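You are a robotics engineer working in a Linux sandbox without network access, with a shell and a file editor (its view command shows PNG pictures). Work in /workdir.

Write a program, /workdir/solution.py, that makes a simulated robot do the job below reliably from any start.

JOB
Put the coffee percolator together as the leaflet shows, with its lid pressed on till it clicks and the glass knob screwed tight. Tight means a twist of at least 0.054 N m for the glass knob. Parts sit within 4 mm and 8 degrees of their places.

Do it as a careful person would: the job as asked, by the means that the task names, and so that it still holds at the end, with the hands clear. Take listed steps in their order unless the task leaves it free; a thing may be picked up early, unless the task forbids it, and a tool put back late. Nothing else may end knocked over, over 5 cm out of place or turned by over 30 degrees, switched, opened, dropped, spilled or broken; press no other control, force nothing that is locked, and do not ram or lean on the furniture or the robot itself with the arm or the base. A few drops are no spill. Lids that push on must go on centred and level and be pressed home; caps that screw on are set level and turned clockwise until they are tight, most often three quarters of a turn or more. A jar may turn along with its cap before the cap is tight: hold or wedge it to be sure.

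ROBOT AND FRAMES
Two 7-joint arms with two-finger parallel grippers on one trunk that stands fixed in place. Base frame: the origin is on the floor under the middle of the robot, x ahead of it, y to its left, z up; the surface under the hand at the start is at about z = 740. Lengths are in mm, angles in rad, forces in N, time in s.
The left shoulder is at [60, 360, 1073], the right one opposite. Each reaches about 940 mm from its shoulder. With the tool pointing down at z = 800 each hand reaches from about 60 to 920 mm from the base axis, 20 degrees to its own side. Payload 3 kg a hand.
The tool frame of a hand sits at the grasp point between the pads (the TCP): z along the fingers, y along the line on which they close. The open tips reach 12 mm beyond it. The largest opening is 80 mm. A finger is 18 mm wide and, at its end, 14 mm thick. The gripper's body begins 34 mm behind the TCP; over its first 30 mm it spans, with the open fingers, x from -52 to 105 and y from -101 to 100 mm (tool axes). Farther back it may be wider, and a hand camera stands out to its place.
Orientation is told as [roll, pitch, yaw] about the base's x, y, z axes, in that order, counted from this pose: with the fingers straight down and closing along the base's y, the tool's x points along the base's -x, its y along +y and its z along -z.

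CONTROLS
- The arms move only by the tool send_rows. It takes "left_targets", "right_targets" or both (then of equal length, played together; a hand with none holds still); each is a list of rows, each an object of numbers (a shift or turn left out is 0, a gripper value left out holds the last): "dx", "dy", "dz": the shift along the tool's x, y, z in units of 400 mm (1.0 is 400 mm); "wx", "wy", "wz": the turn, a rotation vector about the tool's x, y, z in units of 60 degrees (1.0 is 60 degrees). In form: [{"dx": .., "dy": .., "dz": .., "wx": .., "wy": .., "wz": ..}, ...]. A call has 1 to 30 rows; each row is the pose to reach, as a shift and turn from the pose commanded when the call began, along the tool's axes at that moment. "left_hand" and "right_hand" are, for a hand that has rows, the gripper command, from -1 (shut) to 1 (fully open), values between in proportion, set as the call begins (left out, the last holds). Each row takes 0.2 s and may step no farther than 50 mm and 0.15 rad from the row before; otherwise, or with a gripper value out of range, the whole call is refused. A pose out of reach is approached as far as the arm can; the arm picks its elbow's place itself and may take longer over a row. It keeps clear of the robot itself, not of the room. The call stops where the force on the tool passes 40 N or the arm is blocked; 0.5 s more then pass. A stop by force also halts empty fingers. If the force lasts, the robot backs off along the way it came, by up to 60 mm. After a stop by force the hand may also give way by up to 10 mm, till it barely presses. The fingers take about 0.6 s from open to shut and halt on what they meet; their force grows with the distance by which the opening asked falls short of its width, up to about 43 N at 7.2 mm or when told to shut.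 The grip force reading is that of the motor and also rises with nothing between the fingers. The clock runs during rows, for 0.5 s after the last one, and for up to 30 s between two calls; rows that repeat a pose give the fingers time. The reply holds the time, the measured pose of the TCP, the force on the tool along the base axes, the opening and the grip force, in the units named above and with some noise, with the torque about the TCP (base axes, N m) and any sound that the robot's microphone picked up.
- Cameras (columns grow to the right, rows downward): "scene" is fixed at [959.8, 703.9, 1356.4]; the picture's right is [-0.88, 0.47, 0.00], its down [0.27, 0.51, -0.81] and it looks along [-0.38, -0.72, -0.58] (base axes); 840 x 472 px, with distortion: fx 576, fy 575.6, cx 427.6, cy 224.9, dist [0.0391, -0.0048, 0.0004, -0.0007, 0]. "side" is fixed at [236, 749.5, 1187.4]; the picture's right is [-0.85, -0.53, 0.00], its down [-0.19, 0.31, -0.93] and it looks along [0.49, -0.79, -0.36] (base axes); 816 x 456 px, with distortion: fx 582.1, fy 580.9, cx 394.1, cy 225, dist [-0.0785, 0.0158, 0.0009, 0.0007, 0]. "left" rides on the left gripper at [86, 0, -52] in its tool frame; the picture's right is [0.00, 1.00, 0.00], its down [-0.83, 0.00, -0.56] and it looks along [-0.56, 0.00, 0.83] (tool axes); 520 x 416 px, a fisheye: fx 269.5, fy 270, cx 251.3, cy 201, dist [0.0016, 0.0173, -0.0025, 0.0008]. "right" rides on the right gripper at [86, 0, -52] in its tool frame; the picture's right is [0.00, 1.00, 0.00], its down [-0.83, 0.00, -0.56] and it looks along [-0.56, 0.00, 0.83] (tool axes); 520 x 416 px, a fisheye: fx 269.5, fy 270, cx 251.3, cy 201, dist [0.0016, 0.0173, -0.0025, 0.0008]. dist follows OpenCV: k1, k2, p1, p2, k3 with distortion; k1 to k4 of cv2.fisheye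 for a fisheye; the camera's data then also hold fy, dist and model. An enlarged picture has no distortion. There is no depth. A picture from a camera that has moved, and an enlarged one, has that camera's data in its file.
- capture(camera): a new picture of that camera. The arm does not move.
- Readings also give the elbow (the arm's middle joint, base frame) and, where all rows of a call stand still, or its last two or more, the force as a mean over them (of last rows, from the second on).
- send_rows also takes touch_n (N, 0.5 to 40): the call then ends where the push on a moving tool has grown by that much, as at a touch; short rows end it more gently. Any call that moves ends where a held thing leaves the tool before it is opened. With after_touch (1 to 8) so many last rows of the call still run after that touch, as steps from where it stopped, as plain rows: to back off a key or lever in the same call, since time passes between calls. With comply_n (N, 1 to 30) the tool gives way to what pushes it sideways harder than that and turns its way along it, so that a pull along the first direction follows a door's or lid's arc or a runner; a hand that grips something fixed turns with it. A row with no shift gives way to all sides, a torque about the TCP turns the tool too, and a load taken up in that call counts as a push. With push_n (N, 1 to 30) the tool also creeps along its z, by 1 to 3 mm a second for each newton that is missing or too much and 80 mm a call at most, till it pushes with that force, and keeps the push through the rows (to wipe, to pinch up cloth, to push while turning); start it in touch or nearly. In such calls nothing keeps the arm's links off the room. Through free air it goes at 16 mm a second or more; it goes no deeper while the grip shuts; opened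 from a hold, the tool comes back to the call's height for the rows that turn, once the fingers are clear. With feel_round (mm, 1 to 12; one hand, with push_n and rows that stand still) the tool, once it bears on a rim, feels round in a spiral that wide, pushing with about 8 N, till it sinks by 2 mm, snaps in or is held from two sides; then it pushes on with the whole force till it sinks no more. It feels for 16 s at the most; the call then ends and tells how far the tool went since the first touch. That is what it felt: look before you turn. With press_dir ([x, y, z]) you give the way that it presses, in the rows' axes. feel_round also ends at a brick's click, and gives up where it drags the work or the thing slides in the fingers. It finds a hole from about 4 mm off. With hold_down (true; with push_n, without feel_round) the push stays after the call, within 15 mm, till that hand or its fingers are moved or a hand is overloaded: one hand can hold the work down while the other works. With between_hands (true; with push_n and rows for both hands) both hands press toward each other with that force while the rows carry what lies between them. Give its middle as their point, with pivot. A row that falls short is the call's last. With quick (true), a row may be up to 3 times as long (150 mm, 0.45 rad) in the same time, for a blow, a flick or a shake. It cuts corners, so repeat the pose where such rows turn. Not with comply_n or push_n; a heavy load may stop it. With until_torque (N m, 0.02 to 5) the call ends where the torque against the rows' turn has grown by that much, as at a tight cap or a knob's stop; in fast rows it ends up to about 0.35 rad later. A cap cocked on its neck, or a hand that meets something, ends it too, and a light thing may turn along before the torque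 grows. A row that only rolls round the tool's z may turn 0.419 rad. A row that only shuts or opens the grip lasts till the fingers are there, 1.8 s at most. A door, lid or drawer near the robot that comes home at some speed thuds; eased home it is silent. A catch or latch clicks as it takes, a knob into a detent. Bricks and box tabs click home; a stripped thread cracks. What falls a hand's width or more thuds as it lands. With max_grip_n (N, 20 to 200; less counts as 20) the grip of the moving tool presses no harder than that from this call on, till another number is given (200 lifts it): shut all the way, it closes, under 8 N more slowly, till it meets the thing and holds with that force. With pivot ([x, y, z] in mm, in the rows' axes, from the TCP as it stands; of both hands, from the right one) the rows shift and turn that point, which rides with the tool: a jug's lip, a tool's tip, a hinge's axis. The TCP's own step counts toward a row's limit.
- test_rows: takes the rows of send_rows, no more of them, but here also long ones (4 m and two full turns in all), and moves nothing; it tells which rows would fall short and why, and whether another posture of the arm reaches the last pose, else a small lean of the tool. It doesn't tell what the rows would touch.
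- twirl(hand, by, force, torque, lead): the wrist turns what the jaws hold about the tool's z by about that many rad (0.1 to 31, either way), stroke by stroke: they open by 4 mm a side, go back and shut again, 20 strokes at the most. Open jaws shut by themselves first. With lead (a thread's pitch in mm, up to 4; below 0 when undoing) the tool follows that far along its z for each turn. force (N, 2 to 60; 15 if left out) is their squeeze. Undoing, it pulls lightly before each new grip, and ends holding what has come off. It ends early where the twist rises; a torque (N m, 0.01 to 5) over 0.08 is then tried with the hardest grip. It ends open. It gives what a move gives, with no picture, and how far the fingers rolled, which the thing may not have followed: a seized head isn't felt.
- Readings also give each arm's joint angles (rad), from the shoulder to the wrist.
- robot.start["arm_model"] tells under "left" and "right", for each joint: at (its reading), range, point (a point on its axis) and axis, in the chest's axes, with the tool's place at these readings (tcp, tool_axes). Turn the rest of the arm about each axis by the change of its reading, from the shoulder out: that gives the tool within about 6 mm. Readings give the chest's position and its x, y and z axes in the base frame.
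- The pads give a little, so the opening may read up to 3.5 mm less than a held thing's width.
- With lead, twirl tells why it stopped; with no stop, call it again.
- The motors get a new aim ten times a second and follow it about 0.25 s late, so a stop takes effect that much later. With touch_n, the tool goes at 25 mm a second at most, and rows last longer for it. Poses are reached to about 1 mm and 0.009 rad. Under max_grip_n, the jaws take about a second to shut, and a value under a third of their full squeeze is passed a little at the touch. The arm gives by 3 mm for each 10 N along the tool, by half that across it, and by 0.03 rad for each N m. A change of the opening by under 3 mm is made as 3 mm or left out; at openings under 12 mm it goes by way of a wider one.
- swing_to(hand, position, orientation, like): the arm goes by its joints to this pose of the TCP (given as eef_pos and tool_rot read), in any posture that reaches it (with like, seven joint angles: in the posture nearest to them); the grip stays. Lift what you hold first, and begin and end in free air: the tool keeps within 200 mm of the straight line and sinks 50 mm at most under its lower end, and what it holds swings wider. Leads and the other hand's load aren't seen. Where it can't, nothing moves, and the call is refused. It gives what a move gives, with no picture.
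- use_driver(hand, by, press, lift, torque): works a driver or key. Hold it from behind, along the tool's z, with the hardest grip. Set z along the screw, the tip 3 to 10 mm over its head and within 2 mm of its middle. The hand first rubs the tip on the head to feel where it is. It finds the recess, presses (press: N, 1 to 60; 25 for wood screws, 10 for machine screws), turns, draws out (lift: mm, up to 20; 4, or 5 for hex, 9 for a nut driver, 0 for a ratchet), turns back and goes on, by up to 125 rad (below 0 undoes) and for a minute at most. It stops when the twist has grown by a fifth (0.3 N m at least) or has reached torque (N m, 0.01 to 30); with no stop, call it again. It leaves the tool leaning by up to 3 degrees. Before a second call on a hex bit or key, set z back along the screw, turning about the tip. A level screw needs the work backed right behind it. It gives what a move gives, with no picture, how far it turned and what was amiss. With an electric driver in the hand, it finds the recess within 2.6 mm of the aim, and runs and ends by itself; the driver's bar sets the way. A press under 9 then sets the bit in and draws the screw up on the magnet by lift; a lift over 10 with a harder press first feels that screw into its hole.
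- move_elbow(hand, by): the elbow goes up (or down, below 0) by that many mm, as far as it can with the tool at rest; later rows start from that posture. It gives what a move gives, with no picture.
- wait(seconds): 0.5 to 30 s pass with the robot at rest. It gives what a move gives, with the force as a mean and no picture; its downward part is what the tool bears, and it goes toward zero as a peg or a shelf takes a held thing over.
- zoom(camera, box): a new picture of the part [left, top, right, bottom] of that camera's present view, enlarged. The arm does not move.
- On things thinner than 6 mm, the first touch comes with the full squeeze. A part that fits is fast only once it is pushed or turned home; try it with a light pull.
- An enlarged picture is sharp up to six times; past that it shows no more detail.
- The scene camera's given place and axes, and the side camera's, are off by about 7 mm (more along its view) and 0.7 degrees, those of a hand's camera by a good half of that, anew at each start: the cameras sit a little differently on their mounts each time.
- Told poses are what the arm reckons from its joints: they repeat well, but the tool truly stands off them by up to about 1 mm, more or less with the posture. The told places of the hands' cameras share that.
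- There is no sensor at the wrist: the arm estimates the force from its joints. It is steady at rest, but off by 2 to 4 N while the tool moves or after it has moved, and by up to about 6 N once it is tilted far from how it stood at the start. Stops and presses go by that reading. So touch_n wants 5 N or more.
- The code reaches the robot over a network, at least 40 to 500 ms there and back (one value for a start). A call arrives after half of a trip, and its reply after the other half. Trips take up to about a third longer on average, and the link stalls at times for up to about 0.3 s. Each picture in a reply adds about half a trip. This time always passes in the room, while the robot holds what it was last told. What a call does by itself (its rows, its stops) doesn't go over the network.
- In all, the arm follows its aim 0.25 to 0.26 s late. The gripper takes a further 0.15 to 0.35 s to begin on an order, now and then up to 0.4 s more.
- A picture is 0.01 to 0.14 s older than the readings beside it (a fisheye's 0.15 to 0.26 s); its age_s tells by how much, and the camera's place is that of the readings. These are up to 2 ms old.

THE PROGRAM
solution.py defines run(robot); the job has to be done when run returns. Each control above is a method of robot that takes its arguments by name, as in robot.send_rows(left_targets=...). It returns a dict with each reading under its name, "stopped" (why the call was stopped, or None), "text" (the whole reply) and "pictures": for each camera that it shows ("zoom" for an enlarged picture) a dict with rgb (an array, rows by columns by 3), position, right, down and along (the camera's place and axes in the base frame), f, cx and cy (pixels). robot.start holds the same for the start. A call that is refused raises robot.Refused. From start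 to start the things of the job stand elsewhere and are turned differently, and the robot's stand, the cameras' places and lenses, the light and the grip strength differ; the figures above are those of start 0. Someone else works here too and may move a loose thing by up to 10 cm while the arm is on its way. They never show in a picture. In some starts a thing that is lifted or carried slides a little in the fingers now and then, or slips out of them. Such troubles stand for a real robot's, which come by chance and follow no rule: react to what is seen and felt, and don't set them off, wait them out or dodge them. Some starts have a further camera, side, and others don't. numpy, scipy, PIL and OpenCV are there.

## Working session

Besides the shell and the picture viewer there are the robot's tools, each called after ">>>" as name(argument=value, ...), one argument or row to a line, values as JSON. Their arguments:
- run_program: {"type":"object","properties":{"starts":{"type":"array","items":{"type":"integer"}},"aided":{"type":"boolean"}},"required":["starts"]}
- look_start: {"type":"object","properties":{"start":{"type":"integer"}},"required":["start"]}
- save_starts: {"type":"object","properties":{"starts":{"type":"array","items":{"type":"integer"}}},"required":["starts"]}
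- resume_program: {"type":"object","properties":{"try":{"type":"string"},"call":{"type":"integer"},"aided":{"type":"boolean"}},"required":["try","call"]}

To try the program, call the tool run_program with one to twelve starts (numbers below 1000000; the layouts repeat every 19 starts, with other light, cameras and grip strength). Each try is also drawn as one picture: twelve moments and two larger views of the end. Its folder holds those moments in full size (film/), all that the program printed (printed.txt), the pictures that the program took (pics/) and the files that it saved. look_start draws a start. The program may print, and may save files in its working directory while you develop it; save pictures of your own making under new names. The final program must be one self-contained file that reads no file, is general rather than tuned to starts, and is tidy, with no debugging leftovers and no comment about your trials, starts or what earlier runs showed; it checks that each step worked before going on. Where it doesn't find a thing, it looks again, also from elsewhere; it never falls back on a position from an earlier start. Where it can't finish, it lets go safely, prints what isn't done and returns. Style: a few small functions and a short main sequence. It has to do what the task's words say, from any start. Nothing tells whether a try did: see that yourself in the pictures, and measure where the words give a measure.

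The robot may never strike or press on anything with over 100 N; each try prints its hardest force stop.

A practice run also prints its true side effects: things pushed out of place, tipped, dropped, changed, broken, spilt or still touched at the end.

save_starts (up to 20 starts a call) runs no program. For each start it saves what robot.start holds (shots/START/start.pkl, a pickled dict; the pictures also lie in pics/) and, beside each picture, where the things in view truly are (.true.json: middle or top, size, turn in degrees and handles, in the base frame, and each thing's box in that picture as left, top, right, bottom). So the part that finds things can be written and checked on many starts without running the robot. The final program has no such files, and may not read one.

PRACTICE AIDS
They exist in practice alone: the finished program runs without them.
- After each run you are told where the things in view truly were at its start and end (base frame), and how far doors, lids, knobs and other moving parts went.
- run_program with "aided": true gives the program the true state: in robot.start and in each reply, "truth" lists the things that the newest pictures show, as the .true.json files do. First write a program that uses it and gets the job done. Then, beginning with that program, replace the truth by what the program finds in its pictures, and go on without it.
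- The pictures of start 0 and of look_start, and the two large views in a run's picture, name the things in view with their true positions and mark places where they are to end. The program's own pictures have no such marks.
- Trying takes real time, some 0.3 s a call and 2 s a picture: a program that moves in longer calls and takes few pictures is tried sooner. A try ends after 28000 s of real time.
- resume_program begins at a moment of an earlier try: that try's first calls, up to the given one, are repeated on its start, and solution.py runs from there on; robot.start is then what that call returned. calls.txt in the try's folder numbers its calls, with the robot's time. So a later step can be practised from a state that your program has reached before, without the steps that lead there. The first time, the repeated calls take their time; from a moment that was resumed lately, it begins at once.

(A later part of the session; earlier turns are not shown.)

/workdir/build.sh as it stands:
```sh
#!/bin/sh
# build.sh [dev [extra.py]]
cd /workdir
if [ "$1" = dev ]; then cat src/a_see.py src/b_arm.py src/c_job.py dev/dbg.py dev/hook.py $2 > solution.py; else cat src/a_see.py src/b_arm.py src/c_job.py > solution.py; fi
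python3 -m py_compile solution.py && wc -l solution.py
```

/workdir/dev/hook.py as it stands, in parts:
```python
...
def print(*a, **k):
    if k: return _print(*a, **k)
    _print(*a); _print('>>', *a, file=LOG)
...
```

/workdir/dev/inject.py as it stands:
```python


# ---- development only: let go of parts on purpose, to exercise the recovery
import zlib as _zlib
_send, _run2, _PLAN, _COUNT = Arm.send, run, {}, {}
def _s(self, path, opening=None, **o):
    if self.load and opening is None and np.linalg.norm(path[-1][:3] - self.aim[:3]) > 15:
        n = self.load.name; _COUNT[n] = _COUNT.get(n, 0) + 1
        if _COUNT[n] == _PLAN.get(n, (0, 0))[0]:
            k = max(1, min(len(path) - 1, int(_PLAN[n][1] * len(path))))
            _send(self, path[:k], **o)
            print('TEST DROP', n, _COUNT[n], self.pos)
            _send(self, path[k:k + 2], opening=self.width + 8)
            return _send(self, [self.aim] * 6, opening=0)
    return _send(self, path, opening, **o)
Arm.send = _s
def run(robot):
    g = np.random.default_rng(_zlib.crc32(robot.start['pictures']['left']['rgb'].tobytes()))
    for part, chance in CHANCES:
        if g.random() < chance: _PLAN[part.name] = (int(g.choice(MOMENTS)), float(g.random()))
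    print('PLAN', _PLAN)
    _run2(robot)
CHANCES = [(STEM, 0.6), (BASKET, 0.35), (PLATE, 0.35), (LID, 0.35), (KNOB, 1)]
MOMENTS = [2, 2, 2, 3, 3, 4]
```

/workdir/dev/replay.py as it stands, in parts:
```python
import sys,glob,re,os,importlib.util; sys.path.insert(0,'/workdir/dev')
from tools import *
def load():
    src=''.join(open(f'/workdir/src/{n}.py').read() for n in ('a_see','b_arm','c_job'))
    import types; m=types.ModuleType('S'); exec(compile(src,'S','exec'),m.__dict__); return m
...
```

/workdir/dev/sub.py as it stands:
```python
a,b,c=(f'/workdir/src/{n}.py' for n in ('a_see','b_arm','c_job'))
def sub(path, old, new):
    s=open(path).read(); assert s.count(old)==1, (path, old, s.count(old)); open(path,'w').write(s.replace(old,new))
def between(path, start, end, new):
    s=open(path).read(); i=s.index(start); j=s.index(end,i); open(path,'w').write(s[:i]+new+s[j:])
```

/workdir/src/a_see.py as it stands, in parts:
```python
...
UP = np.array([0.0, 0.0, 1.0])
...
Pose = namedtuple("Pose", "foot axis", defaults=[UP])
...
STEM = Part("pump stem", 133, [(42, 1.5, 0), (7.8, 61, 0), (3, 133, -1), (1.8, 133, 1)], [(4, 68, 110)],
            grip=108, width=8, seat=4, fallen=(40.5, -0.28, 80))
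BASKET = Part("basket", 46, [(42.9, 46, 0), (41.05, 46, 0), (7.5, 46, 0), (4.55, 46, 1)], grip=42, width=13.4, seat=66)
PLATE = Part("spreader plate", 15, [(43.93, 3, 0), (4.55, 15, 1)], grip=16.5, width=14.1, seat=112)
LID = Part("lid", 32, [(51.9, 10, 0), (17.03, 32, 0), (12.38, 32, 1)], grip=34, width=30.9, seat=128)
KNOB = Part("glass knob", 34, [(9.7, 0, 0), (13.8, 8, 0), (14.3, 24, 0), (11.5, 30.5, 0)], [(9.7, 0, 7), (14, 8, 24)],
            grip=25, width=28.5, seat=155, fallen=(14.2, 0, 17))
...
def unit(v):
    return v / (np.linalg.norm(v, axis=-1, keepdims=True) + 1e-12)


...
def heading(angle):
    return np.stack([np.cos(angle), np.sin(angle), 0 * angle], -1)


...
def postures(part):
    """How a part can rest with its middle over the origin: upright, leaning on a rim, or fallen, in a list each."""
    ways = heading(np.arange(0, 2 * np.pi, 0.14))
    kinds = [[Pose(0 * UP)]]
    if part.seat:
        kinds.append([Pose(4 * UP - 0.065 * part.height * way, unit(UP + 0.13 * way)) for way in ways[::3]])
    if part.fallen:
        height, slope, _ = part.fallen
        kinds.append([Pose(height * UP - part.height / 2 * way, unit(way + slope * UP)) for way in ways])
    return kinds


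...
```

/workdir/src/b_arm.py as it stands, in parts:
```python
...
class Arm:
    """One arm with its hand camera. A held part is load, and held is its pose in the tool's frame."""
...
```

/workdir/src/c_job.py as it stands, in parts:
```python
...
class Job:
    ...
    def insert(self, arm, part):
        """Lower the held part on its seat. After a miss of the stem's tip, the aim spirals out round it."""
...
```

```bash
cd /workdir && python3 - <<'E'
import sys; sys.path.insert(0,'/workdir/dev')
from sub import *
sub(a,'''    if part.seat:
        kinds.append([Pose(4 * UP - 0.065 * part.height * way, unit(UP + 0.13 * way)) for way in ways[::3]])
''','''    if part is STEM:
        kinds.append([Pose(4 * UP - 9 * way, unit(UP + 0.13 * way)) for way in ways[::3]])
''')
sub('/workdir/dev/inject.py','''def run(robot):
''','''_set_on, _OFF = Arm.set_on, {}
def _so(self, place, clearance):
    off = _OFF.pop(self.load.name, None)
    if off is not None: print('TEST AIM OFF', self.load.name, off); place = place + off
    return _set_on(self, place, clearance)
Arm.set_on = _so
def run(robot):
''')
sub('/workdir/dev/inject.py','''    print('PLAN', _PLAN)
''','''    part = (STEM, BASKET, PLATE, LID, KNOB)[g.integers(5)]
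    _OFF[part.name] = g.choice([3, 6, 20, 50, 90]) * heading(g.uniform(1.5, 4.7))
    print('PLAN', _PLAN, _OFF)
''')
sub('/workdir/dev/inject.py','(STEM, 0.6), (BASKET, 0.35), (PLATE, 0.35), (LID, 0.35), (KNOB, 1)','(STEM, 0.35), (BASKET, 0.25), (PLATE, 0.4), (LID, 0.3), (KNOB, 1)')
E
./build.sh dev dev/inject.py
```

```text
883 solution.py
```

>>> run_program(
  starts=[83,84,85,86,87,88,89,90,91,92,93,94],
  aided=true,
)

```text
start 83: the program ran to its end; ended at 1584 s after 937 calls; force stops 0; side effects: none; picture: runs/021_start83/film.png
truly, at the start (base frame, mm): percolator pot middle [756.0, 92.0, 807.0], turned 133.0 degrees; pump stem middle [683.0, 325.0, 810.0], turned -90.0 degrees; coffee basket middle [807.0, 325.0, 767.0], turned -90.0 degrees; spreader plate middle [677.0, -190.0, 751.0], turned -90.0 degrees; percolator lid middle [807.0, -225.0, 760.0], turned -90.0 degrees; glass knob middle [578.0, -218.0, 757.0], turned 80.0 degrees; lid tray middle [745.0, -225.0, 745.0], turned -90.0 degrees
truly, at the end (base frame, mm): percolator pot middle [728.0, 71.0, 807.0], turned 120.0 degrees; pump stem middle [732.0, 64.0, 810.0], turned -104.0 degrees; coffee basket middle [731.0, 64.0, 829.0], turned -104.0 degrees; spreader plate middle [731.0, 64.0, 859.0], turned -105.0 degrees; percolator lid middle [731.0, 64.0, 883.0], turned -104.0 degrees; glass knob middle [731.0, 64.0, 908.0], turned 42.0 degrees
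PLAN {'glass knob': (3, 0.4489554212596031)} {'basket': array([-0.12, -3.  ,  0.  ])}
Done: calibrate the left camera
Done: calibrate the right camera
Done: put in the pump stem
Trying again: the basket is no longer where it was
TEST AIM OFF basket [-0.12 -3.    0.  ]
Trying again: the basket stopped 71 mm off its seat
Done: put in the basket
Done: put in the spreader plate
Done: put in the lid
TEST DROP glass knob 3 [ 642.4 -145.2  981.5]
Trying again: the glass knob slipped out of the fingers
top -6.7
Trying again: the right hand met something on its way
top -6.6
Trying again: the right hand met something on its way
top -6.8
Trying again: the glass knob is nowhere to be seen
top -7.3
Trying again: the right hand met something on its way
top -7.6
Trying again: the right hand met something on its way
top -7.4
Trying again: the glass knob is nowhere to be seen
top -7.0
Trying again: the right hand met something on its way
top -6.5
Trying again: the right hand met something on its way
Trying again: the right hand met something on its way
Trying again: the right hand met something on its way
top -0.2
Done: screw on the glass knob
real time 2305 cpu 137

start 84: the program ran to its end; ended at 676 s after 435 calls; force stops 0; side effects: none; picture: runs/021_start84/film.png
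truly, at the start (base frame, mm): percolator pot middle [677.0, 5.0, 807.0], turned -6.0 degrees; pump stem middle [590.0, 285.0, 810.0], turned -72.0 degrees; coffee basket middle [708.0, 324.0, 767.0], turned -72.0 degrees; spreader plate middle [583.0, -285.0, 751.0], turned -94.0 degrees; percolator lid middle [710.0, -329.0, 760.0], turned -94.0 degrees; glass knob middle [603.0, -398.0, 761.0], turned -120.0 degrees; lid tray middle [648.0, -325.0, 745.0], turned -94.0 degrees; pump tray middle [649.0, 304.0, 745.0], turned -72.0 degrees; percolator leaflet middle [920.0, -65.0, 873.0], turned -91.0 degrees
truly, at the end (base frame, mm): percolator pot middle [680.0, -4.0, 807.0], turned -27.0 degrees; pump stem middle [676.0, -2.0, 810.0], turned -97.0 degrees; coffee basket middle [676.0, -2.0, 829.0], turned -94.0 degrees; spreader plate middle [676.0, -2.0, 859.0], turned 155.0 degrees; percolator lid middle [673.0, -1.0, 883.0], turned -112.0 degrees; glass knob middle [673.0, -1.0, 908.0], turned -140.0 degrees; lid tray middle [648.0, -325.0, 745.0], turned -94.0 degrees; pump tray middle [649.0, 304.0, 745.0], turned -72.0 degrees
PLAN {'spreader plate': (3, 0.9720548875323116), 'glass knob': (4, 0.7378504730419986)} {'lid': array([-19.72,  -3.34,   0.  ])}
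Done: calibrate the left camera
Done: calibrate the right camera
Done: put in the pump stem
Done: put in the basket
TEST DROP spreader plate 3 [ 670.1 -112.4 1001.3]
Trying again: the spreader plate slipped out of the fingers
Done: put in the spreader plate
Trying again: the lid is no longer where it was
TEST AIM OFF lid [-19.72  -3.34   0.  ]
Trying again: the lid stopped 7 mm off its seat
Done: put in the lid
TEST DROP glass knob 4 [669.2 -26.4 971.6]
Trying again: the glass knob slipped out of the fingers
top 4.5
top 0.6
Done: screw on the glass knob
real time 1116 cpu 32

start 85: the program ran to its end; ended at 2181 s after 1319 calls; force stops 0; side effects: none; picture: runs/021_start85/film.png
truly, at the start (base frame, mm): percolator pot middle [656.0, 42.0, 807.0], turned -14.0 degrees; pump stem middle [635.0, 296.0, 810.0], turned -94.0 degrees; coffee basket middle [758.0, 287.0, 767.0], turned -94.0 degrees; spreader plate middle [627.0, -240.0, 751.0], turned -90.0 degrees; percolator lid middle [757.0, -275.0, 760.0], turned -90.0 degrees; glass knob middle [537.0, -285.0, 757.0], turned 28.0 degrees; lid tray middle [695.0, -275.0, 745.0], turned -90.0 degrees; pump tray middle [697.0, 291.0, 745.0], turned -94.0 degrees
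truly, at the end (base frame, mm): percolator pot middle [656.0, 42.0, 807.0], turned -14.0 degrees; pump stem middle [649.0, 44.0, 810.0], turned -96.0 degrees; coffee basket middle [648.0, 44.0, 829.0], turned -91.0 degrees; spreader plate middle [648.0, 43.0, 859.0], turned -90.0 degrees; percolator lid middle [649.0, 44.0, 883.0], turned -90.0 degrees; glass knob middle [699.0, -205.0, 758.0], turned 135.0 degrees
PLAN {'glass knob': (2, 0.6542788836394)} {'spreader plate': array([-35.77,  34.93,   0.  ])}
Done: calibrate the left camera
Done: calibrate the right camera
Done: put in the pump stem
Done: put in the basket
TEST AIM OFF spreader plate [-35.77  34.93   0.  ]
Trying again: the spreader plate stopped 23 mm off its seat
Done: put in the spreader plate
Done: put in the lid
TEST DROP glass knob 2 [ 536.3 -284.7  908.5]
Trying again: the glass knob slipped out of the fingers
top -7.4
Trying again: the glass knob is no longer where it was
top -7.3
Trying again: the glass knob is no longer where it was
top -7.7
Trying again: the right hand didn't get to its place
top -7.7
Trying again: the right hand didn't get to its place
top -7.3
Trying again: the right hand didn't get to its place
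top -8.0
Trying again: the right hand didn't get to its place
top -7.4
Trying again: the right hand didn't get to its place
top -7.3
Trying again: the right hand didn't get to its place
top -7.4
Trying again: the right hand didn't get to its place
top -7.8
Trying again: the right hand didn't get to its place
top -7.6
Trying again: the right hand didn't get to its place
Not done: screw on the glass knob
real time 2936 cpu 272

start 86: the program ran to its end; ended at 676 s after 422 calls; force stops 0; side effects: none; picture: runs/021_start86/film.png
truly, at the start (base frame, mm): percolator pot middle [677.0, 61.0, 807.0], turned 62.0 degrees; pump stem middle [586.0, 342.0, 810.0], turned -87.0 degrees; coffee basket middle [710.0, 349.0, 767.0], turned -87.0 degrees; spreader plate middle [582.0, -185.0, 751.0], turned -92.0 degrees; percolator lid middle [711.0, -223.0, 760.0], turned -92.0 degrees; glass knob middle [569.0, -298.0, 761.0], turned -62.0 degrees; pump tray middle [648.0, 346.0, 745.0], turned -87.0 degrees; lid tray middle [649.0, -222.0, 745.0], turned -92.0 degrees
truly, at the end (base frame, mm): percolator pot middle [686.0, 61.0, 807.0], turned 44.0 degrees; pump stem middle [680.0, 57.0, 810.0], turned -3.0 degrees; coffee basket middle [680.0, 57.0, 829.0], turned -107.0 degrees; spreader plate middle [680.0, 57.0, 859.0], turned -109.0 degrees; percolator lid middle [681.0, 56.0, 883.0], turned -109.0 degrees; glass knob middle [681.0, 56.0, 908.0], turned -91.0 degrees; pump tray middle [648.0, 346.0, 745.0], turned -87.0 degrees
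PLAN {'pump stem': (3, 0.7645831578851715), 'glass knob': (2, 0.5375775697881773)} {'spreader plate': array([-2.59,  1.52,  0.  ])}
Done: calibrate the left camera
Done: calibrate the right camera
TEST DROP pump stem 3 [ 646.7  221.7 1027.7]
Trying again: the pump stem slipped out of the fingers
Done: put in the pump stem
Done: put in the basket
TEST AIM OFF spreader plate [-2.59  1.52  0.  ]
Done: put in the spreader plate
Done: put in the lid
TEST DROP glass knob 2 [ 568.1 -297.7  885.8]
Trying again: the glass knob slipped out of the fingers
top -7.7
top -0.1
Done: screw on the glass knob
real time 1069 cpu 37

start 87: the program ran to its end; ended at 1069 s after 658 calls; force stops 0; side effects: none; picture: runs/021_start87/film.png
truly, at the start (base frame, mm): percolator pot middle [754.0, 26.0, 807.0], turned -136.0 degrees; pump stem middle [683.0, 285.0, 810.0], turned -81.0 degrees; coffee basket middle [805.0, 304.0, 767.0], turned -81.0 degrees; spreader plate middle [677.0, -240.0, 751.0], turned -90.0 degrees; percolator lid middle [807.0, -275.0, 760.0], turned -90.0 degrees; glass knob middle [596.0, -331.0, 758.0], turned 82.0 degrees; pump tray middle [744.0, 294.0, 745.0], turned -81.0 degrees; lid tray middle [745.0, -275.0, 745.0], turned -90.0 degrees
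truly, at the end (base frame, mm): percolator pot middle [748.0, 21.0, 807.0], turned -135.0 degrees; pump stem middle [753.0, 26.0, 810.0], turned -14.0 degrees; coffee basket middle [752.0, 26.0, 829.0], turned -89.0 degrees; spreader plate middle [752.0, 25.0, 859.0], turned -90.0 degrees; percolator lid middle [753.0, 26.0, 883.0], turned -90.0 degrees; glass knob middle [530.0, -402.0, 754.0], turned 101.0 degrees
PLAN {'pump stem': (3, 0.8314355334260762), 'glass knob': (3, 0.2683906027545233)} {'pump stem': array([-5.74,  1.75,  0.  ])}
Done: calibrate the left camera
Done: calibrate the right camera
TEST DROP pump stem 3 [ 748.5  169.3 1027.8]
Trying again: the pump stem slipped out of the fingers
TEST AIM OFF pump stem [-5.74  1.75  0.  ]
Trying again: the pump stem stopped 131 mm off its seat
Done: put in the pump stem
Trying again: the basket is no longer where it was
Trying again: the basket slipped out of the fingers
Done: put in the basket
Trying again: the spreader plate slipped out of the fingers
Done: put in the spreader plate
Done: put in the lid
Trying again: the glass knob slipped out of the fingers
top -6.7
Trying again: the fingers didn't get the glass knob
top -6.4
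Trying again: the fingers didn't get the glass knob
top -7.1
Trying again: the fingers didn't get the glass knob
top -6.5
Trying again: the fingers didn't get the glass knob
top -6.6
Trying again: the glass knob is nowhere to be seen
Trying again: the left hand didn't get to its place
Trying again: the left hand didn't get to its place
Trying again: the left hand didn't get to its place
Trying again: the left hand didn't get to its place
Trying again: the left hand didn't get to its place
Trying again: the left hand didn't get to its place
Not done: screw on the glass knob
real time 1472 cpu 91

start 88: the program ran to its end; ended at 2045 s after 1169 calls; force stops 0; side effects: none; picture: runs/021_start88/film.png
truly, at the start (base frame, mm): percolator pot middle [671.0, 142.0, 807.0], turned -147.0 degrees; pump stem middle [583.0, 441.0, 810.0], turned -91.0 degrees; coffee basket middle [707.0, 438.0, 767.0], turned -91.0 degrees; spreader plate middle [586.0, -101.0, 751.0], turned -92.0 degrees; percolator lid middle [715.0, -140.0, 760.0], turned -92.0 degrees; glass knob middle [616.0, -184.0, 761.0], turned 136.0 degrees; lid tray middle [653.0, -138.0, 745.0], turned -92.0 degrees; pump tray middle [645.0, 439.0, 745.0], turned -91.0 degrees
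truly, at the end (base frame, mm): percolator pot middle [671.0, 142.0, 807.0], turned -147.0 degrees; pump stem middle [676.0, 143.0, 810.0], turned -92.0 degrees; coffee basket middle [676.0, 190.0, 898.0], turned -91.0 degrees; spreader plate middle [586.0, -101.0, 751.0], turned -92.0 degrees; percolator lid middle [715.0, -140.0, 760.0], turned -92.0 degrees; glass knob middle [616.0, -184.0, 761.0], turned 136.0 degrees; pump tray middle [645.0, 439.0, 745.0], turned -91.0 degrees
PLAN {'basket': (4, 0.004532145762229711), 'spreader plate': (2, 0.48579659770790795), 'lid': (3, 0.2790296371310549), 'glass knob': (2, 0.027446496950015775)} {'pump stem': array([-2.82,  1.02,  0.  ])}
Done: calibrate the left camera
Done: calibrate the right camera
TEST AIM OFF pump stem [-2.82  1.02  0.  ]
Done: put in the pump stem
TEST DROP basket 4 [676.4 233.7 991.7]
Trying again: the basket slipped out of the fingers
Trying again: the basket is nowhere to be seen
Trying again: the basket is nowhere to be seen
Trying again: the basket is nowhere to be seen
Trying again: the basket is nowhere to be seen
Trying again: the basket is nowhere to be seen
Trying again: the basket is nowhere to be seen
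Trying again: the basket is nowhere to be seen
Trying again: the basket is nowhere to be seen
Trying again: the basket is nowhere to be seen
Trying again: the basket is nowhere to be seen
Trying again: the basket is nowhere to be seen
Not done: put in the basket; put in the spreader plate; put in the lid; screw on the glass knob
real time 2537 cpu 147

start 89: the program ran to its end; ended at 937 s after 594 calls; force stops 0; side effects: none; picture: runs/021_start89/film.png
truly, at the start (base frame, mm): percolator pot middle [602.0, 58.0, 807.0], turned 3.0 degrees; pump stem middle [584.0, 336.0, 810.0], turned -106.0 degrees; coffee basket middle [703.0, 302.0, 767.0], turned -106.0 degrees; spreader plate middle [582.0, -187.0, 751.0], turned -86.0 degrees; percolator lid middle [714.0, -214.0, 760.0], turned -86.0 degrees; glass knob middle [537.0, -287.0, 761.0], turned -14.0 degrees; lid tray middle [652.0, -218.0, 745.0], turned -86.0 degrees; pump tray middle [644.0, 319.0, 745.0], turned -106.0 degrees
truly, at the end (base frame, mm): percolator pot middle [608.0, 47.0, 807.0], turned -18.0 degrees; pump stem middle [600.0, 49.0, 810.0], turned -18.0 degrees; coffee basket middle [600.0, 48.0, 829.0], turned -110.0 degrees; spreader plate middle [600.0, 48.0, 859.0], turned -109.0 degrees; percolator lid middle [601.0, 50.0, 883.0], turned -111.0 degrees; glass knob middle [601.0, 50.0, 908.0], turned -61.0 degrees; pump tray middle [644.0, 319.0, 745.0], turned -106.0 degrees
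PLAN {'pump stem': (4, 0.31036589079748667), 'glass knob': (3, 0.23452833520780236)} {'lid': array([-2.4, -1.8,  0. ])}
Done: calibrate the left camera
Done: calibrate the right camera
TEST DROP pump stem 4 [ 585.7  167.3 1028.6]
Trying again: the pump stem slipped out of the fingers
Done: put in the pump stem
Done: put in the basket
Done: put in the spreader plate
TEST AIM OFF lid [-2.4 -1.8  0. ]
Done: put in the lid
TEST DROP glass knob 3 [ 544.1 -248.3  966.5]
Trying again: the glass knob slipped out of the fingers
top -4.7
Trying again: the fingers didn't get the knob
top -8.5
top 0.1
Done: screw on the glass knob
real time 1473 cpu 64

start 90: the program ran to its end; ended at 760 s after 426 calls; force stops 0; side effects: none; picture: runs/021_start90/film.png
truly, at the start (base frame, mm): percolator pot middle [743.0, 35.0, 807.0], turned -108.0 degrees; pump stem middle [631.0, 265.0, 810.0], turned -88.0 degrees; coffee basket middle [755.0, 268.0, 767.0], turned -88.0 degrees; spreader plate middle [627.0, -240.0, 751.0], turned -90.0 degrees; percolator lid middle [757.0, -275.0, 760.0], turned -90.0 degrees; glass knob middle [606.0, -362.0, 761.0], turned 144.0 degrees; lid tray middle [695.0, -275.0, 745.0], turned -90.0 degrees
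truly, at the end (base frame, mm): percolator pot middle [745.0, 33.0, 807.0], turned -128.0 degrees; pump stem middle [749.0, 39.0, 810.0], turned -108.0 degrees; coffee basket middle [749.0, 40.0, 829.0], turned -109.0 degrees; spreader plate middle [750.0, 40.0, 859.0], turned -112.0 degrees; percolator lid middle [750.0, 39.0, 883.0], turned -113.0 degrees; glass knob middle [750.0, 39.0, 908.0], turned 88.0 degrees
PLAN {'basket': (2, 0.3417927849477106), 'glass knob': (2, 0.7862882694328163)} {'basket': array([-18.63,  -7.28,   0.  ])}
Done: calibrate the left camera
Done: calibrate the right camera
Done: put in the pump stem
TEST DROP basket 2 [755.5 268.7 852.6]
Trying again: the basket slipped out of the fingers
TEST AIM OFF basket [-18.63  -7.28   0.  ]
Trying again: the basket stopped 71 mm off its seat
Done: put in the basket
Done: put in the spreader plate
Done: put in the lid
TEST DROP glass knob 2 [ 605.  -365.7  932.2]
Trying again: the glass knob slipped out of the fingers
top -6.9
top -0.2
Done: screw on the glass knob
real time 1199 cpu 34

start 91: the program ran to its end; ended at 1845 s after 1148 calls; force stops 0; side effects: none; picture: runs/021_start91/film.png
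truly, at the start (base frame, mm): percolator pot middle [645.0, 158.0, 807.0], turned 119.0 degrees; pump stem middle [587.0, 420.0, 810.0], turned -87.0 degrees; coffee basket middle [711.0, 425.0, 767.0], turned -87.0 degrees; spreader plate middle [582.0, -89.0, 751.0], turned -94.0 degrees; percolator lid middle [708.0, -134.0, 760.0], turned -94.0 degrees; glass knob middle [520.0, -238.0, 758.0], turned -112.0 degrees; pump tray middle [649.0, 422.0, 745.0], turned -87.0 degrees; lid tray middle [647.0, -129.0, 745.0], turned -94.0 degrees
truly, at the end (base frame, mm): percolator pot middle [646.0, 158.0, 807.0], turned 118.0 degrees; pump stem middle [650.0, 151.0, 810.0], turned -86.0 degrees; coffee basket middle [685.0, 222.0, 783.0], turned 165.0 degrees; spreader plate middle [582.0, -89.0, 751.0], turned -94.0 degrees; percolator lid middle [708.0, -134.0, 760.0], turned -94.0 degrees; glass knob middle [520.0, -238.0, 758.0], turned -112.0 degrees; pump tray middle [649.0, 423.0, 745.0], turned -87.0 degrees
PLAN {'basket': (3, 0.46707548734330906), 'lid': (2, 0.7614664126160005), 'glass knob': (2, 0.2831183929771449)} {'spreader plate': array([-49.  ,   9.95,   0.  ])}
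Done: calibrate the left camera
Done: calibrate the right camera
Done: put in the pump stem
TEST DROP basket 3 [686.2 364.1 976.6]
Trying again: the basket slipped out of the fingers
Trying again: the basket is nowhere to be seen
Trying again: the basket is nowhere to be seen
Trying again: the basket is nowhere to be seen
Trying again: the basket is nowhere to be seen
Trying again: the basket is nowhere to be seen
Trying again: the basket is nowhere to be seen
Trying again: the basket is nowhere to be seen
Trying again: the basket is nowhere to be seen
Trying again: the basket is nowhere to be seen
Trying again: the basket is nowhere to be seen
Trying again: the basket is nowhere to be seen
Not done: put in the basket; put in the spreader plate; put in the lid; screw on the glass knob
real time 2375 cpu 148

start 92: the program ran to its end; ended at 2687 s after 1300 calls; force stops 0; side effects: none; picture: runs/021_start92/film.png
truly, at the start (base frame, mm): percolator pot middle [725.0, 38.0, 807.0], turned 67.0 degrees; pump stem middle [582.0, 312.0, 810.0], turned -86.0 degrees; coffee basket middle [706.0, 322.0, 767.0], turned -86.0 degrees; spreader plate middle [584.0, -172.0, 751.0], turned -86.0 degrees; percolator lid middle [716.0, -198.0, 760.0], turned -86.0 degrees; glass knob middle [464.0, -286.0, 757.0], turned 86.0 degrees; lid tray middle [654.0, -202.0, 745.0], turned -86.0 degrees; pump tray middle [644.0, 317.0, 745.0], turned -86.0 degrees
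truly, at the end (base frame, mm): percolator pot middle [726.0, 43.0, 807.0], turned 66.0 degrees; pump stem middle [723.0, 35.0, 810.0], turned -83.0 degrees; coffee basket middle [723.0, 36.0, 829.0], turned -88.0 degrees; spreader plate middle [723.0, 36.0, 859.0], turned -180.0 degrees; percolator lid middle [723.0, 37.0, 883.0], turned -91.0 degrees; glass knob middle [705.0, -137.0, 758.0], turned 7.0 degrees; pump tray middle [644.0, 317.0, 745.0], turned -86.0 degrees
PLAN {'pump stem': (2, 0.20425813084407474), 'spreader plate': (3, 0.6974888100502964), 'glass knob': (4, 0.5414761007790863)} {'lid': array([-3.  ,  0.08,  0.  ])}
Done: calibrate the left camera
Done: calibrate the right camera
TEST DROP pump stem 2 [581.7 311.2 899.7]
Trying again: the pump stem slipped out of the fingers
Done: put in the pump stem
Done: put in the basket
Trying again: the spreader plate is no longer where it was
TEST DROP spreader plate 3 [ 677.8 -124.8  985.5]
Trying again: the spreader plate slipped out of the fingers
Done: put in the spreader plate
TEST AIM OFF lid [-3.    0.08  0.  ]
Done: put in the lid
TEST DROP glass knob 4 [721.3 -25.7 987.5]
Trying again: the glass knob slipped out of the fingers
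top -7.3
Trying again: the right hand met something on its way
top -7.3
Trying again: the right hand met something on its way
top -7.0
Trying again: the right hand didn't get to its place
top -7.3
Trying again: the right hand didn't get to its place
top -7.2
Trying again: the right hand didn't get to its place
top -7.5
Trying again: the right hand didn't get to its place
top -7.5
Trying again: the right hand didn't get to its place
top -7.0
Trying again: the right hand didn't get to its place
top -7.5
Trying again: the right hand didn't get to its place
top -7.2
Trying again: the right hand didn't get to its place
top -7.0
Trying again: the left hand didn't get to its place
Not done: screw on the glass knob
real time 3355 cpu 233

start 93: the program ran to its end; ended at 842 s after 487 calls; force stops 0; side effects: none; picture: runs/021_start93/film.png
truly, at the start (base frame, mm): percolator pot middle [583.0, 144.0, 807.0], turned -39.0 degrees; pump stem middle [586.0, 438.0, 810.0], turned -90.0 degrees; coffee basket middle [710.0, 439.0, 767.0], turned -90.0 degrees; spreader plate middle [574.0, -133.0, 751.0], turned -86.0 degrees; percolator lid middle [706.0, -159.0, 760.0], turned -86.0 degrees; glass knob middle [530.0, -253.0, 761.0], turned -116.0 degrees; lid tray middle [645.0, -163.0, 745.0], turned -86.0 degrees; pump tray middle [648.0, 438.0, 745.0], turned -90.0 degrees; percolator leaflet middle [915.0, 53.0, 873.0], turned -88.0 degrees
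truly, at the end (base frame, mm): percolator pot middle [584.0, 146.0, 807.0], turned -62.0 degrees; pump stem middle [581.0, 153.0, 810.0], turned -40.0 degrees; coffee basket middle [582.0, 153.0, 829.0], turned -114.0 degrees; spreader plate middle [582.0, 153.0, 859.0], turned -112.0 degrees; percolator lid middle [581.0, 152.0, 883.0], turned -113.0 degrees; glass knob middle [581.0, 152.0, 908.0], turned -136.0 degrees; pump tray middle [648.0, 438.0, 745.0], turned -90.0 degrees
PLAN {'pump stem': (3, 0.8318243874766031), 'glass knob': (4, 0.16373874623252005)} {'spreader plate': array([-2.68, -1.34,  0.  ])}
Done: calibrate the left camera
Done: calibrate the right camera
TEST DROP pump stem 3 [ 567.1  312.8 1027.8]
Trying again: the pump stem slipped out of the fingers
Done: put in the pump stem
Trying again: the basket slipped out of the fingers
Done: put in the basket
TEST AIM OFF spreader plate [-2.68 -1.34  0.  ]
Done: put in the spreader plate
Done: put in the lid
TEST DROP glass knob 4 [ 576.9   61.  1005.6]
Trying again: the glass knob slipped out of the fingers
top -8.3
Trying again: the right hand met something on its way
Trying again: the right hand met something on its way
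top 4.0
top -0.3
Done: screw on the glass knob
real time 1385 cpu 43

start 94: the program ran to its end; ended at 783 s after 492 calls; force stops 0; side effects: none; picture: runs/021_start94/film.png
truly, at the start (base frame, mm): percolator pot middle [627.0, -21.0, 807.0], turned 157.0 degrees; pump stem middle [589.0, 329.0, 810.0], turned -91.0 degrees; coffee basket middle [713.0, 327.0, 767.0], turned -91.0 degrees; spreader plate middle [586.0, -280.0, 751.0], turned -85.0 degrees; percolator lid middle [719.0, -304.0, 760.0], turned -85.0 degrees; glass knob middle [411.0, -319.0, 757.0], turned 167.0 degrees; pump tray middle [651.0, 328.0, 745.0], turned -91.0 degrees; lid tray middle [657.0, -309.0, 745.0], turned -85.0 degrees
truly, at the end (base frame, mm): percolator pot middle [633.0, -18.0, 807.0], turned 133.0 degrees; pump stem middle [637.0, -24.0, 810.0], turned -116.0 degrees; coffee basket middle [637.0, -25.0, 829.0], turned -115.0 degrees; spreader plate middle [637.0, -25.0, 859.0], turned -114.0 degrees; percolator lid middle [638.0, -24.0, 883.0], turned -115.0 degrees; glass knob middle [638.0, -24.0, 908.0], turned 178.0 degrees; pump tray middle [651.0, 328.0, 745.0], turned -91.0 degrees; lid tray middle [657.0, -309.0, 745.0], turned -85.0 degrees
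PLAN {'pump stem': (2, 0.43007321302621315), 'basket': (2, 0.25374805035593084), 'glass knob': (3, 0.03961973091681659)} {'glass knob': array([-37.1 , -33.52,   0.  ])}
Done: calibrate the left camera
Done: calibrate the right camera
TEST DROP pump stem 2 [588.1 329.2 942.8]
Trying again: the pump stem slipped out of the fingers
Done: put in the pump stem
Trying again: the basket is no longer where it was
TEST DROP basket 2 [639.2 333.5 854.4]
Trying again: the basket slipped out of the fingers
Done: put in the basket
Trying again: the spreader plate slipped out of the fingers
Done: put in the spreader plate
Done: put in the lid
TEST DROP glass knob 3 [ 437.4 -298.1  963.4]
Trying again: the glass knob slipped out of the fingers
top -7.3
TEST AIM OFF glass knob [-37.1  -33.52   0.  ]
Trying again: the glass knob stopped -8 mm off its seat
top 0.9
Done: screw on the glass knob
real time 1235 cpu 39
```

```bash
cd /workdir; ls; wc -l src/*.py; cat build.sh; cat dev/seg.sh dev/show.sh; cat dev/inject.py
```

```text
__pycache__
build.sh
dev
pics
runs
shots
solution.py
src
src_v019
start0
  272 src/a_see.py
  181 src/b_arm.py
  307 src/c_job.py
  760 total
#!/bin/sh
# build.sh [dev [extra.py]]
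cd /workdir
if [ "$1" = dev ]; then cat src/a_see.py src/b_arm.py src/c_job.py dev/dbg.py dev/hook.py $2 > solution.py; else cat src/a_see.py src/b_arm.py src/c_job.py > solution.py; fi
python3 -m py_compile solution.py && wc -l solution.py
#!/bin/sh
# seg.sh run from to [width]
awk "/$2/,/$3/" /workdir/runs/$1/calls.log | sed 's/send_rows//; s/stopped in row \([0-9]*\) ([a-z ]*): \(.\{22\}\).*/STOP \2/; s/array//g; s/  */ /g; s/ R[0-9.]* / /; s/T\[[^]]*\]//; s/_targets//' | grep -v "': 1}" | cut -c1-${4:-190}
#!/bin/sh
grep -v '^#' /workdir/runs/$1/calls.log | sed 's/array//g; s/  */ /g; s/(\[ */[/g; s/\])/]/g' | cut -c1-${2:-170} | grep -v 'FIT calibrate'


# ---- development only: let go of parts on purpose, to exercise the recovery
import zlib as _zlib
_send, _run2, _PLAN, _COUNT = Arm.send, run, {}, {}
def _s(self, path, opening=None, **o):
    if self.load and opening is None and np.linalg.norm(path[-1][:3] - self.aim[:3]) > 15:
        n = self.load.name; _COUNT[n] = _COUNT.get(n, 0) + 1
        if _COUNT[n] == _PLAN.get(n, (0, 0))[0]:
            k = max(1, min(len(path) - 1, int(_PLAN[n][1] * len(path))))
            _send(self, path[:k], **o)
            print('TEST DROP', n, _COUNT[n], self.pos)
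            _send(self, path[k:k + 2], opening=self.width + 8)
            return _send(self, [self.aim] * 6, opening=0)
    return _send(self, path, opening, **o)
Arm.send = _s
_set_on, _OFF = Arm.set_on, {}
def _so(self, place, clearance):
    off = _OFF.pop(self.load.name, None)
    if off is not None: print('TEST AIM OFF', self.load.name, off); place = place + off
    return _set_on(self, place, clearance)
Arm.set_on = _so
def run(robot):
    g = np.random.default_rng(_zlib.crc32(robot.start['pictures']['left']['rgb'].tobytes()))
    for part, chance in CHANCES:
        if g.random() < chance: _PLAN[part.name] = (int(g.choice(MOMENTS)), float(g.random()))
    part = (STEM, BASKET, PLATE, LID, KNOB)[g.integers(5)]
    _OFF[part.name] = g.choice([3, 6, 20, 50, 90]) * heading(g.uniform(1.5, 4.7))
    print('PLAN', _PLAN, _OFF)
    _run2(robot)
CHANCES = [(STEM, 0.35), (BASKET, 0.25), (PLATE, 0.4), (LID, 0.3), (KNOB, 1)]
MOMENTS = [2, 2, 2, 3, 3, 4]
```

```bash
cd /workdir; cat src/a_see.py
```

```text
"""Puts the coffee percolator together: stem, basket, plate, lid and glass knob, guided by the hand cameras."""
from collections import namedtuple

import cv2
import numpy as np
from scipy.optimize import least_squares
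from scipy.spatial.transform import Rotation

UP = np.array([0.0, 0.0, 1.0])
LEVEL = np.array([1.0, 1.0, 0.0])
TABLE = 740.0
CAMERA_AT = np.array([86.0, 0.0, -52.0])
CAMERA_AXES = np.array([[0, 1, 0], [-0.826, 0, -0.5635], [-0.5635, 0, 0.826]]).T

# All parts are round. A ring is (radius, height, +1 or -1 if it is brighter outside or inside, else 0) and a flank
# is (radius, from height, to height). The fingers hold a part at the height grip, where it is width thick.
# Put in, its foot comes to rest at seat above the table.
# A part that can topple then lies as in fallen: (height of its foot, slope of its axis, place to grip it).
Part = namedtuple("Part", "name height rings flanks grip width seat fallen", defaults=[(), 0, 0, 0, None])
Pose = namedtuple("Pose", "foot axis", defaults=[UP])
POT = Part("pot", 135, [(48.37, 135, 0), (50.43, 135, 0)])
STEM = Part("pump stem", 133, [(42, 1.5, 0), (7.8, 61, 0), (3, 133, -1), (1.8, 133, 1)], [(4, 68, 110)],
            grip=108, width=8, seat=4, fallen=(40.5, -0.28, 80))
BASKET = Part("basket", 46, [(42.9, 46, 0), (41.05, 46, 0), (7.5, 46, 0), (4.55, 46, 1)], grip=42, width=13.4, seat=66)
PLATE = Part("spreader plate", 15, [(43.93, 3, 0), (4.55, 15, 1)], grip=16.5, width=14.1, seat=112)
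LID = Part("lid", 32, [(51.9, 10, 0), (17.03, 32, 0), (12.38, 32, 1)], grip=34, width=30.9, seat=128)
KNOB = Part("glass knob", 34, [(9.7, 0, 0), (13.8, 8, 0), (14.3, 24, 0), (11.5, 30.5, 0)], [(9.7, 0, 7), (14, 8, 24)],
            grip=25, width=28.5, seat=155, fallen=(14.2, 0, 17))
STEM_TIP = Part("tip of the stem", 133, STEM.rings[2:])
CLOSED_POT = Part("pot", 159, [(radius, height + 127, sign) for radius, height, sign in LID.rings])


class Retry(Exception):
    """A step went wrong in a way that another try may mend."""


def require(condition, trouble):
    if not condition:
        raise Retry(trouble)


# ---------------------------------------------------------------- geometry

def unit(v):
    return v / (np.linalg.norm(v, axis=-1, keepdims=True) + 1e-12)


def apart(a, b):
    """The distance between two points as seen from above."""
    return np.linalg.norm((a - b) * LEVEL, axis=-1)


def heading(angle):
    return np.stack([np.cos(angle), np.sin(angle), 0 * angle], -1)


def bearing(v):
    return np.arctan2(v[1], v[0])


def wrap(angle, near=0.0):
    return near + (angle - near + np.pi) % (2 * np.pi) - np.pi


def tool_axes(angles):
    """The tool's axes as columns, from roll, pitch and yaw."""
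    return Rotation.from_euler("xyz", angles).as_matrix() * [-1, 1, -1]


def circle(axis, count):
    """Unit vectors all round an axis, or round each of many."""
    first = unit(np.cross([0.0123, 1.0, 0.0], axis))[..., None, :]
    second = np.cross(np.asarray(axis)[..., None, :], first)
    turn = np.linspace(0, 2 * np.pi, count, endpoint=False)[:, None]
    return first * np.cos(turn) + second * np.sin(turn)


def grid(middle, span, step):
    """Level points within span of the middle, in x and in y."""
    ticks = np.arange(-(span // step), span // step + 1) * step
    return middle + np.stack(np.meshgrid(ticks, ticks, [0]), -1).reshape(-1, 3)


def middle_of(part, pose):
    return pose.foot + part.height / 2 * pose.axis


def postures(part):
    """How a part can rest with its middle over the origin: upright, leaning on a rim, or fallen, in a list each."""
    ways = heading(np.arange(0, 2 * np.pi, 0.14))
    kinds = [[Pose(0 * UP)]]
    if part is STEM:
        kinds.append([Pose(4 * UP - 9 * way, unit(UP + 0.13 * way)) for way in ways[::3]])
    if part.fallen:
        height, slope, _ = part.fallen
        kinds.append([Pose(height * UP - part.height / 2 * way, unit(way + slope * UP)) for way in ways])
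    return kinds


# ---------------------------------------------------------------- seeing

class View:
    """A picture with the corrected place of its camera."""

    def __init__(self, picture, mount):
        self.picture = picture
        told = np.column_stack([picture[k] for k in ("right", "down", "along")])
        self.origin = picture["position"] + told @ mount[:3]
        self.axes = told @ Rotation.from_rotvec(mount[3:] / 100).as_matrix()
        self.centre = np.array([picture["cx"], picture["cy"]])
        self.focal = np.array([picture["f"], picture.get("fy", picture["f"])])

    def pixels(self, points):
        q = (points - self.origin) @ self.axes
        if self.picture.get("model") != "fisheye":
            return q[..., :2] / np.maximum(q[..., 2:], 1) * self.focal + self.centre
        off = np.hypot(q[..., :1], q[..., 1:2]) + 1e-9
        angle = np.arctan2(off, q[..., 2:])
        angle = angle * np.polyval([*self.picture["dist"][3::-1], 1], angle ** 2)
        return q[..., :2] / off * angle * self.focal + self.centre

    def rays(self, pixels):
        return np.c_[(pixels - self.centre) / self.focal, np.ones(len(pixels))] @ self.axes.T

    def scale(self, point):
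        """Pixels to a millimetre."""
        return self.focal[0] / np.linalg.norm(point - self.origin)

    def smooth(self, blur):
        return cv2.GaussianBlur(self.picture["rgb"].astype(np.float32), (0, 0), blur)

    def tint(self, blur):
        """Above 0 where it is bluish, below 0 where reddish. Glass shows in it, shadows hardly do."""
        image = self.smooth(blur) + 8
        return np.log(image[..., 2] / image[..., 0])

    def grain(self, blur, part):
        """Edge directions as complex numbers of doubled angle, about 1 long on any clear edge."""
        image = 180 * self.tint(blur) if part is KNOB else self.smooth(blur)
        slope = np.atleast_3d(cv2.Sobel(image, -1, 1, 0) + 1j * cv2.Sobel(image, -1, 0, 1))
        grain = (slope ** 2).sum(2) * (blur / 8) ** 2
        return grain / (np.abs(grain) + 60)


def sample(image, pixels, outside=0):
    u, v = np.moveaxis(np.clip(pixels + 1.5, 0, np.array(image.shape[::-1]) + 1).astype(int), -1, 0)
    return np.pad(image, 1, constant_values=outside)[v, u]


def agreement(view, grain, part, feet, axes):
    """For many poses at once: how well the picture's edges follow the part's outline (1 at best)."""
    feet, spine = feet[:, None], axes[..., None, :]
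    aside = unit(np.cross(spine, feet - view.origin))
    curves = [feet + height * spine + radius * circle(axes, 12 + int(radius / 2)) for radius, height, _ in part.rings]
    curves += [feet + np.linspace(low, high, 6)[:, None] * spine + side * radius * aside
               for radius, low, high in part.flanks for side in (-1, 1)]
    scores, weights = [], []
    for pixels in map(view.pixels, curves):
        along = np.gradient(pixels @ [1, -1j], axis=1) + 1e-9
        scores.append(-(sample(grain, pixels) * (along / np.abs(along)) ** 2).real.mean(1))
        weights.append(np.abs(along).sum(1) ** 0.5)
    return np.average(scores, 0, weights)


def judge(views, part, near, blur):
    """A function that gives the mean agreement of poses in these views, blurred by that many mm."""
    grains = [view.grain(max(1.1, blur * view.scale(near)), part) for view in views]
    return lambda feet, axes: np.mean([agreement(*both, part, feet, axes) for both in zip(views, grains)], 0)


def glassiness(view, middles, share):
    """For many places at once: how much greyer a knob-sized spot is than that percentage of the ground round it."""
    colour = np.abs(view.tint(2.5 * view.scale(middles.mean(0))))
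    around = circle(unit(middles - view.origin), 12)
    inner, outer = (sample(colour, view.pixels(middles[:, None] + r * around), np.nan) for r in (8, 23))
    return np.nan_to_num(np.percentile(outer, 100 - share, 1) - np.percentile(inner, share, 1), nan=-1)


def likeness(view, part, places, fallen):
    """How much each of many places on the table looks like the part, from afar."""
    if part is KNOB:
        return glassiness(view, places + 15 * UP, 80)
    score = judge([view], part, places.mean(0), 1.6)
    poses = postures(part)[-1][::2] if fallen else postures(part)[0]
    return np.max([score(places + pose.foot, pose.axis) for pose in poses], 0)


def polish(views, part, pose, shift, lean):
    """Search about a pose, coarse to fine, within shift (mm, by axis) and lean (rad). Gives agreement and pose."""
    random = np.random.default_rng(0)
    spread = np.r_[shift, lean, lean]
    best = np.zeros((1, 5))

    def poses(x):
        axes = unit(pose.axis + x[:, 3:] @ circle(pose.axis, 4)[:2])
        return pose.foot + x[:, :3] + part.grip * (pose.axis - axes), axes

    for share, blur in ((1, 1.6), (0.25, 0.9), (0.08, 0.5), (0.03, 0.5 if part is KNOB else 0.3)):
        tries = best[random.integers(len(best), size=4000)] + random.uniform(-1, 1, (4000, 5)) * spread * share
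        tries = np.clip(np.r_[best, tries], -spread, spread)
        scores = judge(views, part, pose.foot + part.height * pose.axis, blur)(*poses(tries))
        scores -= 0.2 * np.linalg.norm(tries[:, 3:], axis=1)
        best = tries[np.argsort(-scores)[:12]]
    return scores.max(), Pose(*(x[0] for x in poses(best)))


def edge_pixels(view, ring, pose, width):
    """Where the picture shows the ring's edge, at up to 90 places round it."""
    radius, height, sign = ring
    across = np.arange(-2 * width - 0.3, 2 * width + 0.3, 0.05)
    points = pose.foot + height * pose.axis + circle(pose.axis, 90)[:, None] * (radius + across)[:, None]
    profile = cv2.remap(view.smooth(1.0), view.pixels(points).astype(np.float32), None, cv2.INTER_CUBIC)
    step = profile[:, 8:] - profile[:, :-8]
    strength = sign * step.mean(2) if sign else np.abs(step).mean(2)
    crest = (strength > 4) & (strength >= np.roll(strength, 1, 1)) & (strength >= np.roll(strength, -1, 1))
    crest[:, [0, -1]] = False
    weight = crest * strength * np.exp(-(across[4:-4] / width) ** 2 / 2)
    return view.pixels(points[np.arange(90), weight.argmax(1) + 4][crest.any(1)])


def misses(view, ring, pixels, pose):
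    """How far these pixels lie outside the ring, in its plane."""
    rays, middle = view.rays(pixels), pose.foot + ring[1] * pose.axis
    hits = view.origin + rays * ((middle - view.origin) @ pose.axis / (rays @ pose.axis))[:, None]
    return np.linalg.norm(hits - middle, axis=1) - ring[0]


def sharpen(views, part, near, shift, lean):
    """Lay the rings of a standing steel part exactly on the edges in the pictures."""
    free = np.r_[shift, lean * 50, lean * 50] + 1e-3

    def pose(x):
        return Pose(near.foot + x[:3], unit(near.axis + x[3:] / 50 @ circle(near.axis, 4)[:2]))

    x = np.zeros(5)
    for width in (0.8, 0.5, 0.5):
        edges = [(view, ring, edge_pixels(view, ring, pose(x), width)) for view in views for ring in part.rings]
        x = least_squares(lambda x: np.concatenate([misses(*edge, pose(x)) for edge in edges] + [x / free]), x,
                          loss="cauchy", f_scale=0.25).x
    return pose(x)


def fit(views, part, guesses, shift, lean):
    """The part's pose near one of the guesses, or None if the pictures don't show it there."""
    searches = [polish(views, part, guess, shift, free) for guess in guesses for free in {lean, min(lean, 0.02)}]
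    score, pose = max(searches, key=lambda found: found[0])
    if part is KNOB:
        glassy = np.mean([glassiness(view, middle_of(part, pose)[None], 50) for view in views])
        return pose if score > 0.2 and glassy > 0.06 else None
    if score < 0.42:
        return None
    return pose if pose.axis[2] < 0.8 else sharpen(views, part, pose, shift, lean)


def recognise(views, part, place):
    """The pose of a part that stands or lies within some 20 mm of a place, or a little higher, or None."""
    score, places, guesses = judge(views, part, place, 1.2), grid(place + 4 * UP, 21, 1.5), []
    for poses in postures(part):
        scores = np.array([score(places + pose.foot, pose.axis) for pose in poses])
        which, where = np.unravel_index(scores.argmax(), scores.shape)
        guesses.append(Pose(places[where] + poses[which].foot, poses[which].axis))
    pose = fit(views, part, guesses, (4, 4, 7), 0.15 if part.seat else 0.005)
    return None if pose and part.seat and pose.foot[2] < place[2] - 3 else pose


def handle_bearing(view, foot):
    """Which way the pot's black handle points: its top bar is the darkest line out from the pot."""
    ways = np.arange(0, 2 * np.pi, 0.01)
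    points = foot + 115 * UP + heading(ways)[:, None] * np.arange(70, 90, 2)[:, None]
    light = sample(view.smooth(2).max(2), view.pixels(points), 255).mean(1)
    darkness = np.maximum(0, 0.7 * light.min() + 0.3 * np.median(light) - light) > 0
    return bearing((darkness & (np.abs(wrap(ways - ways[light.argmin()])) < 0.3)) @ heading(ways))
```

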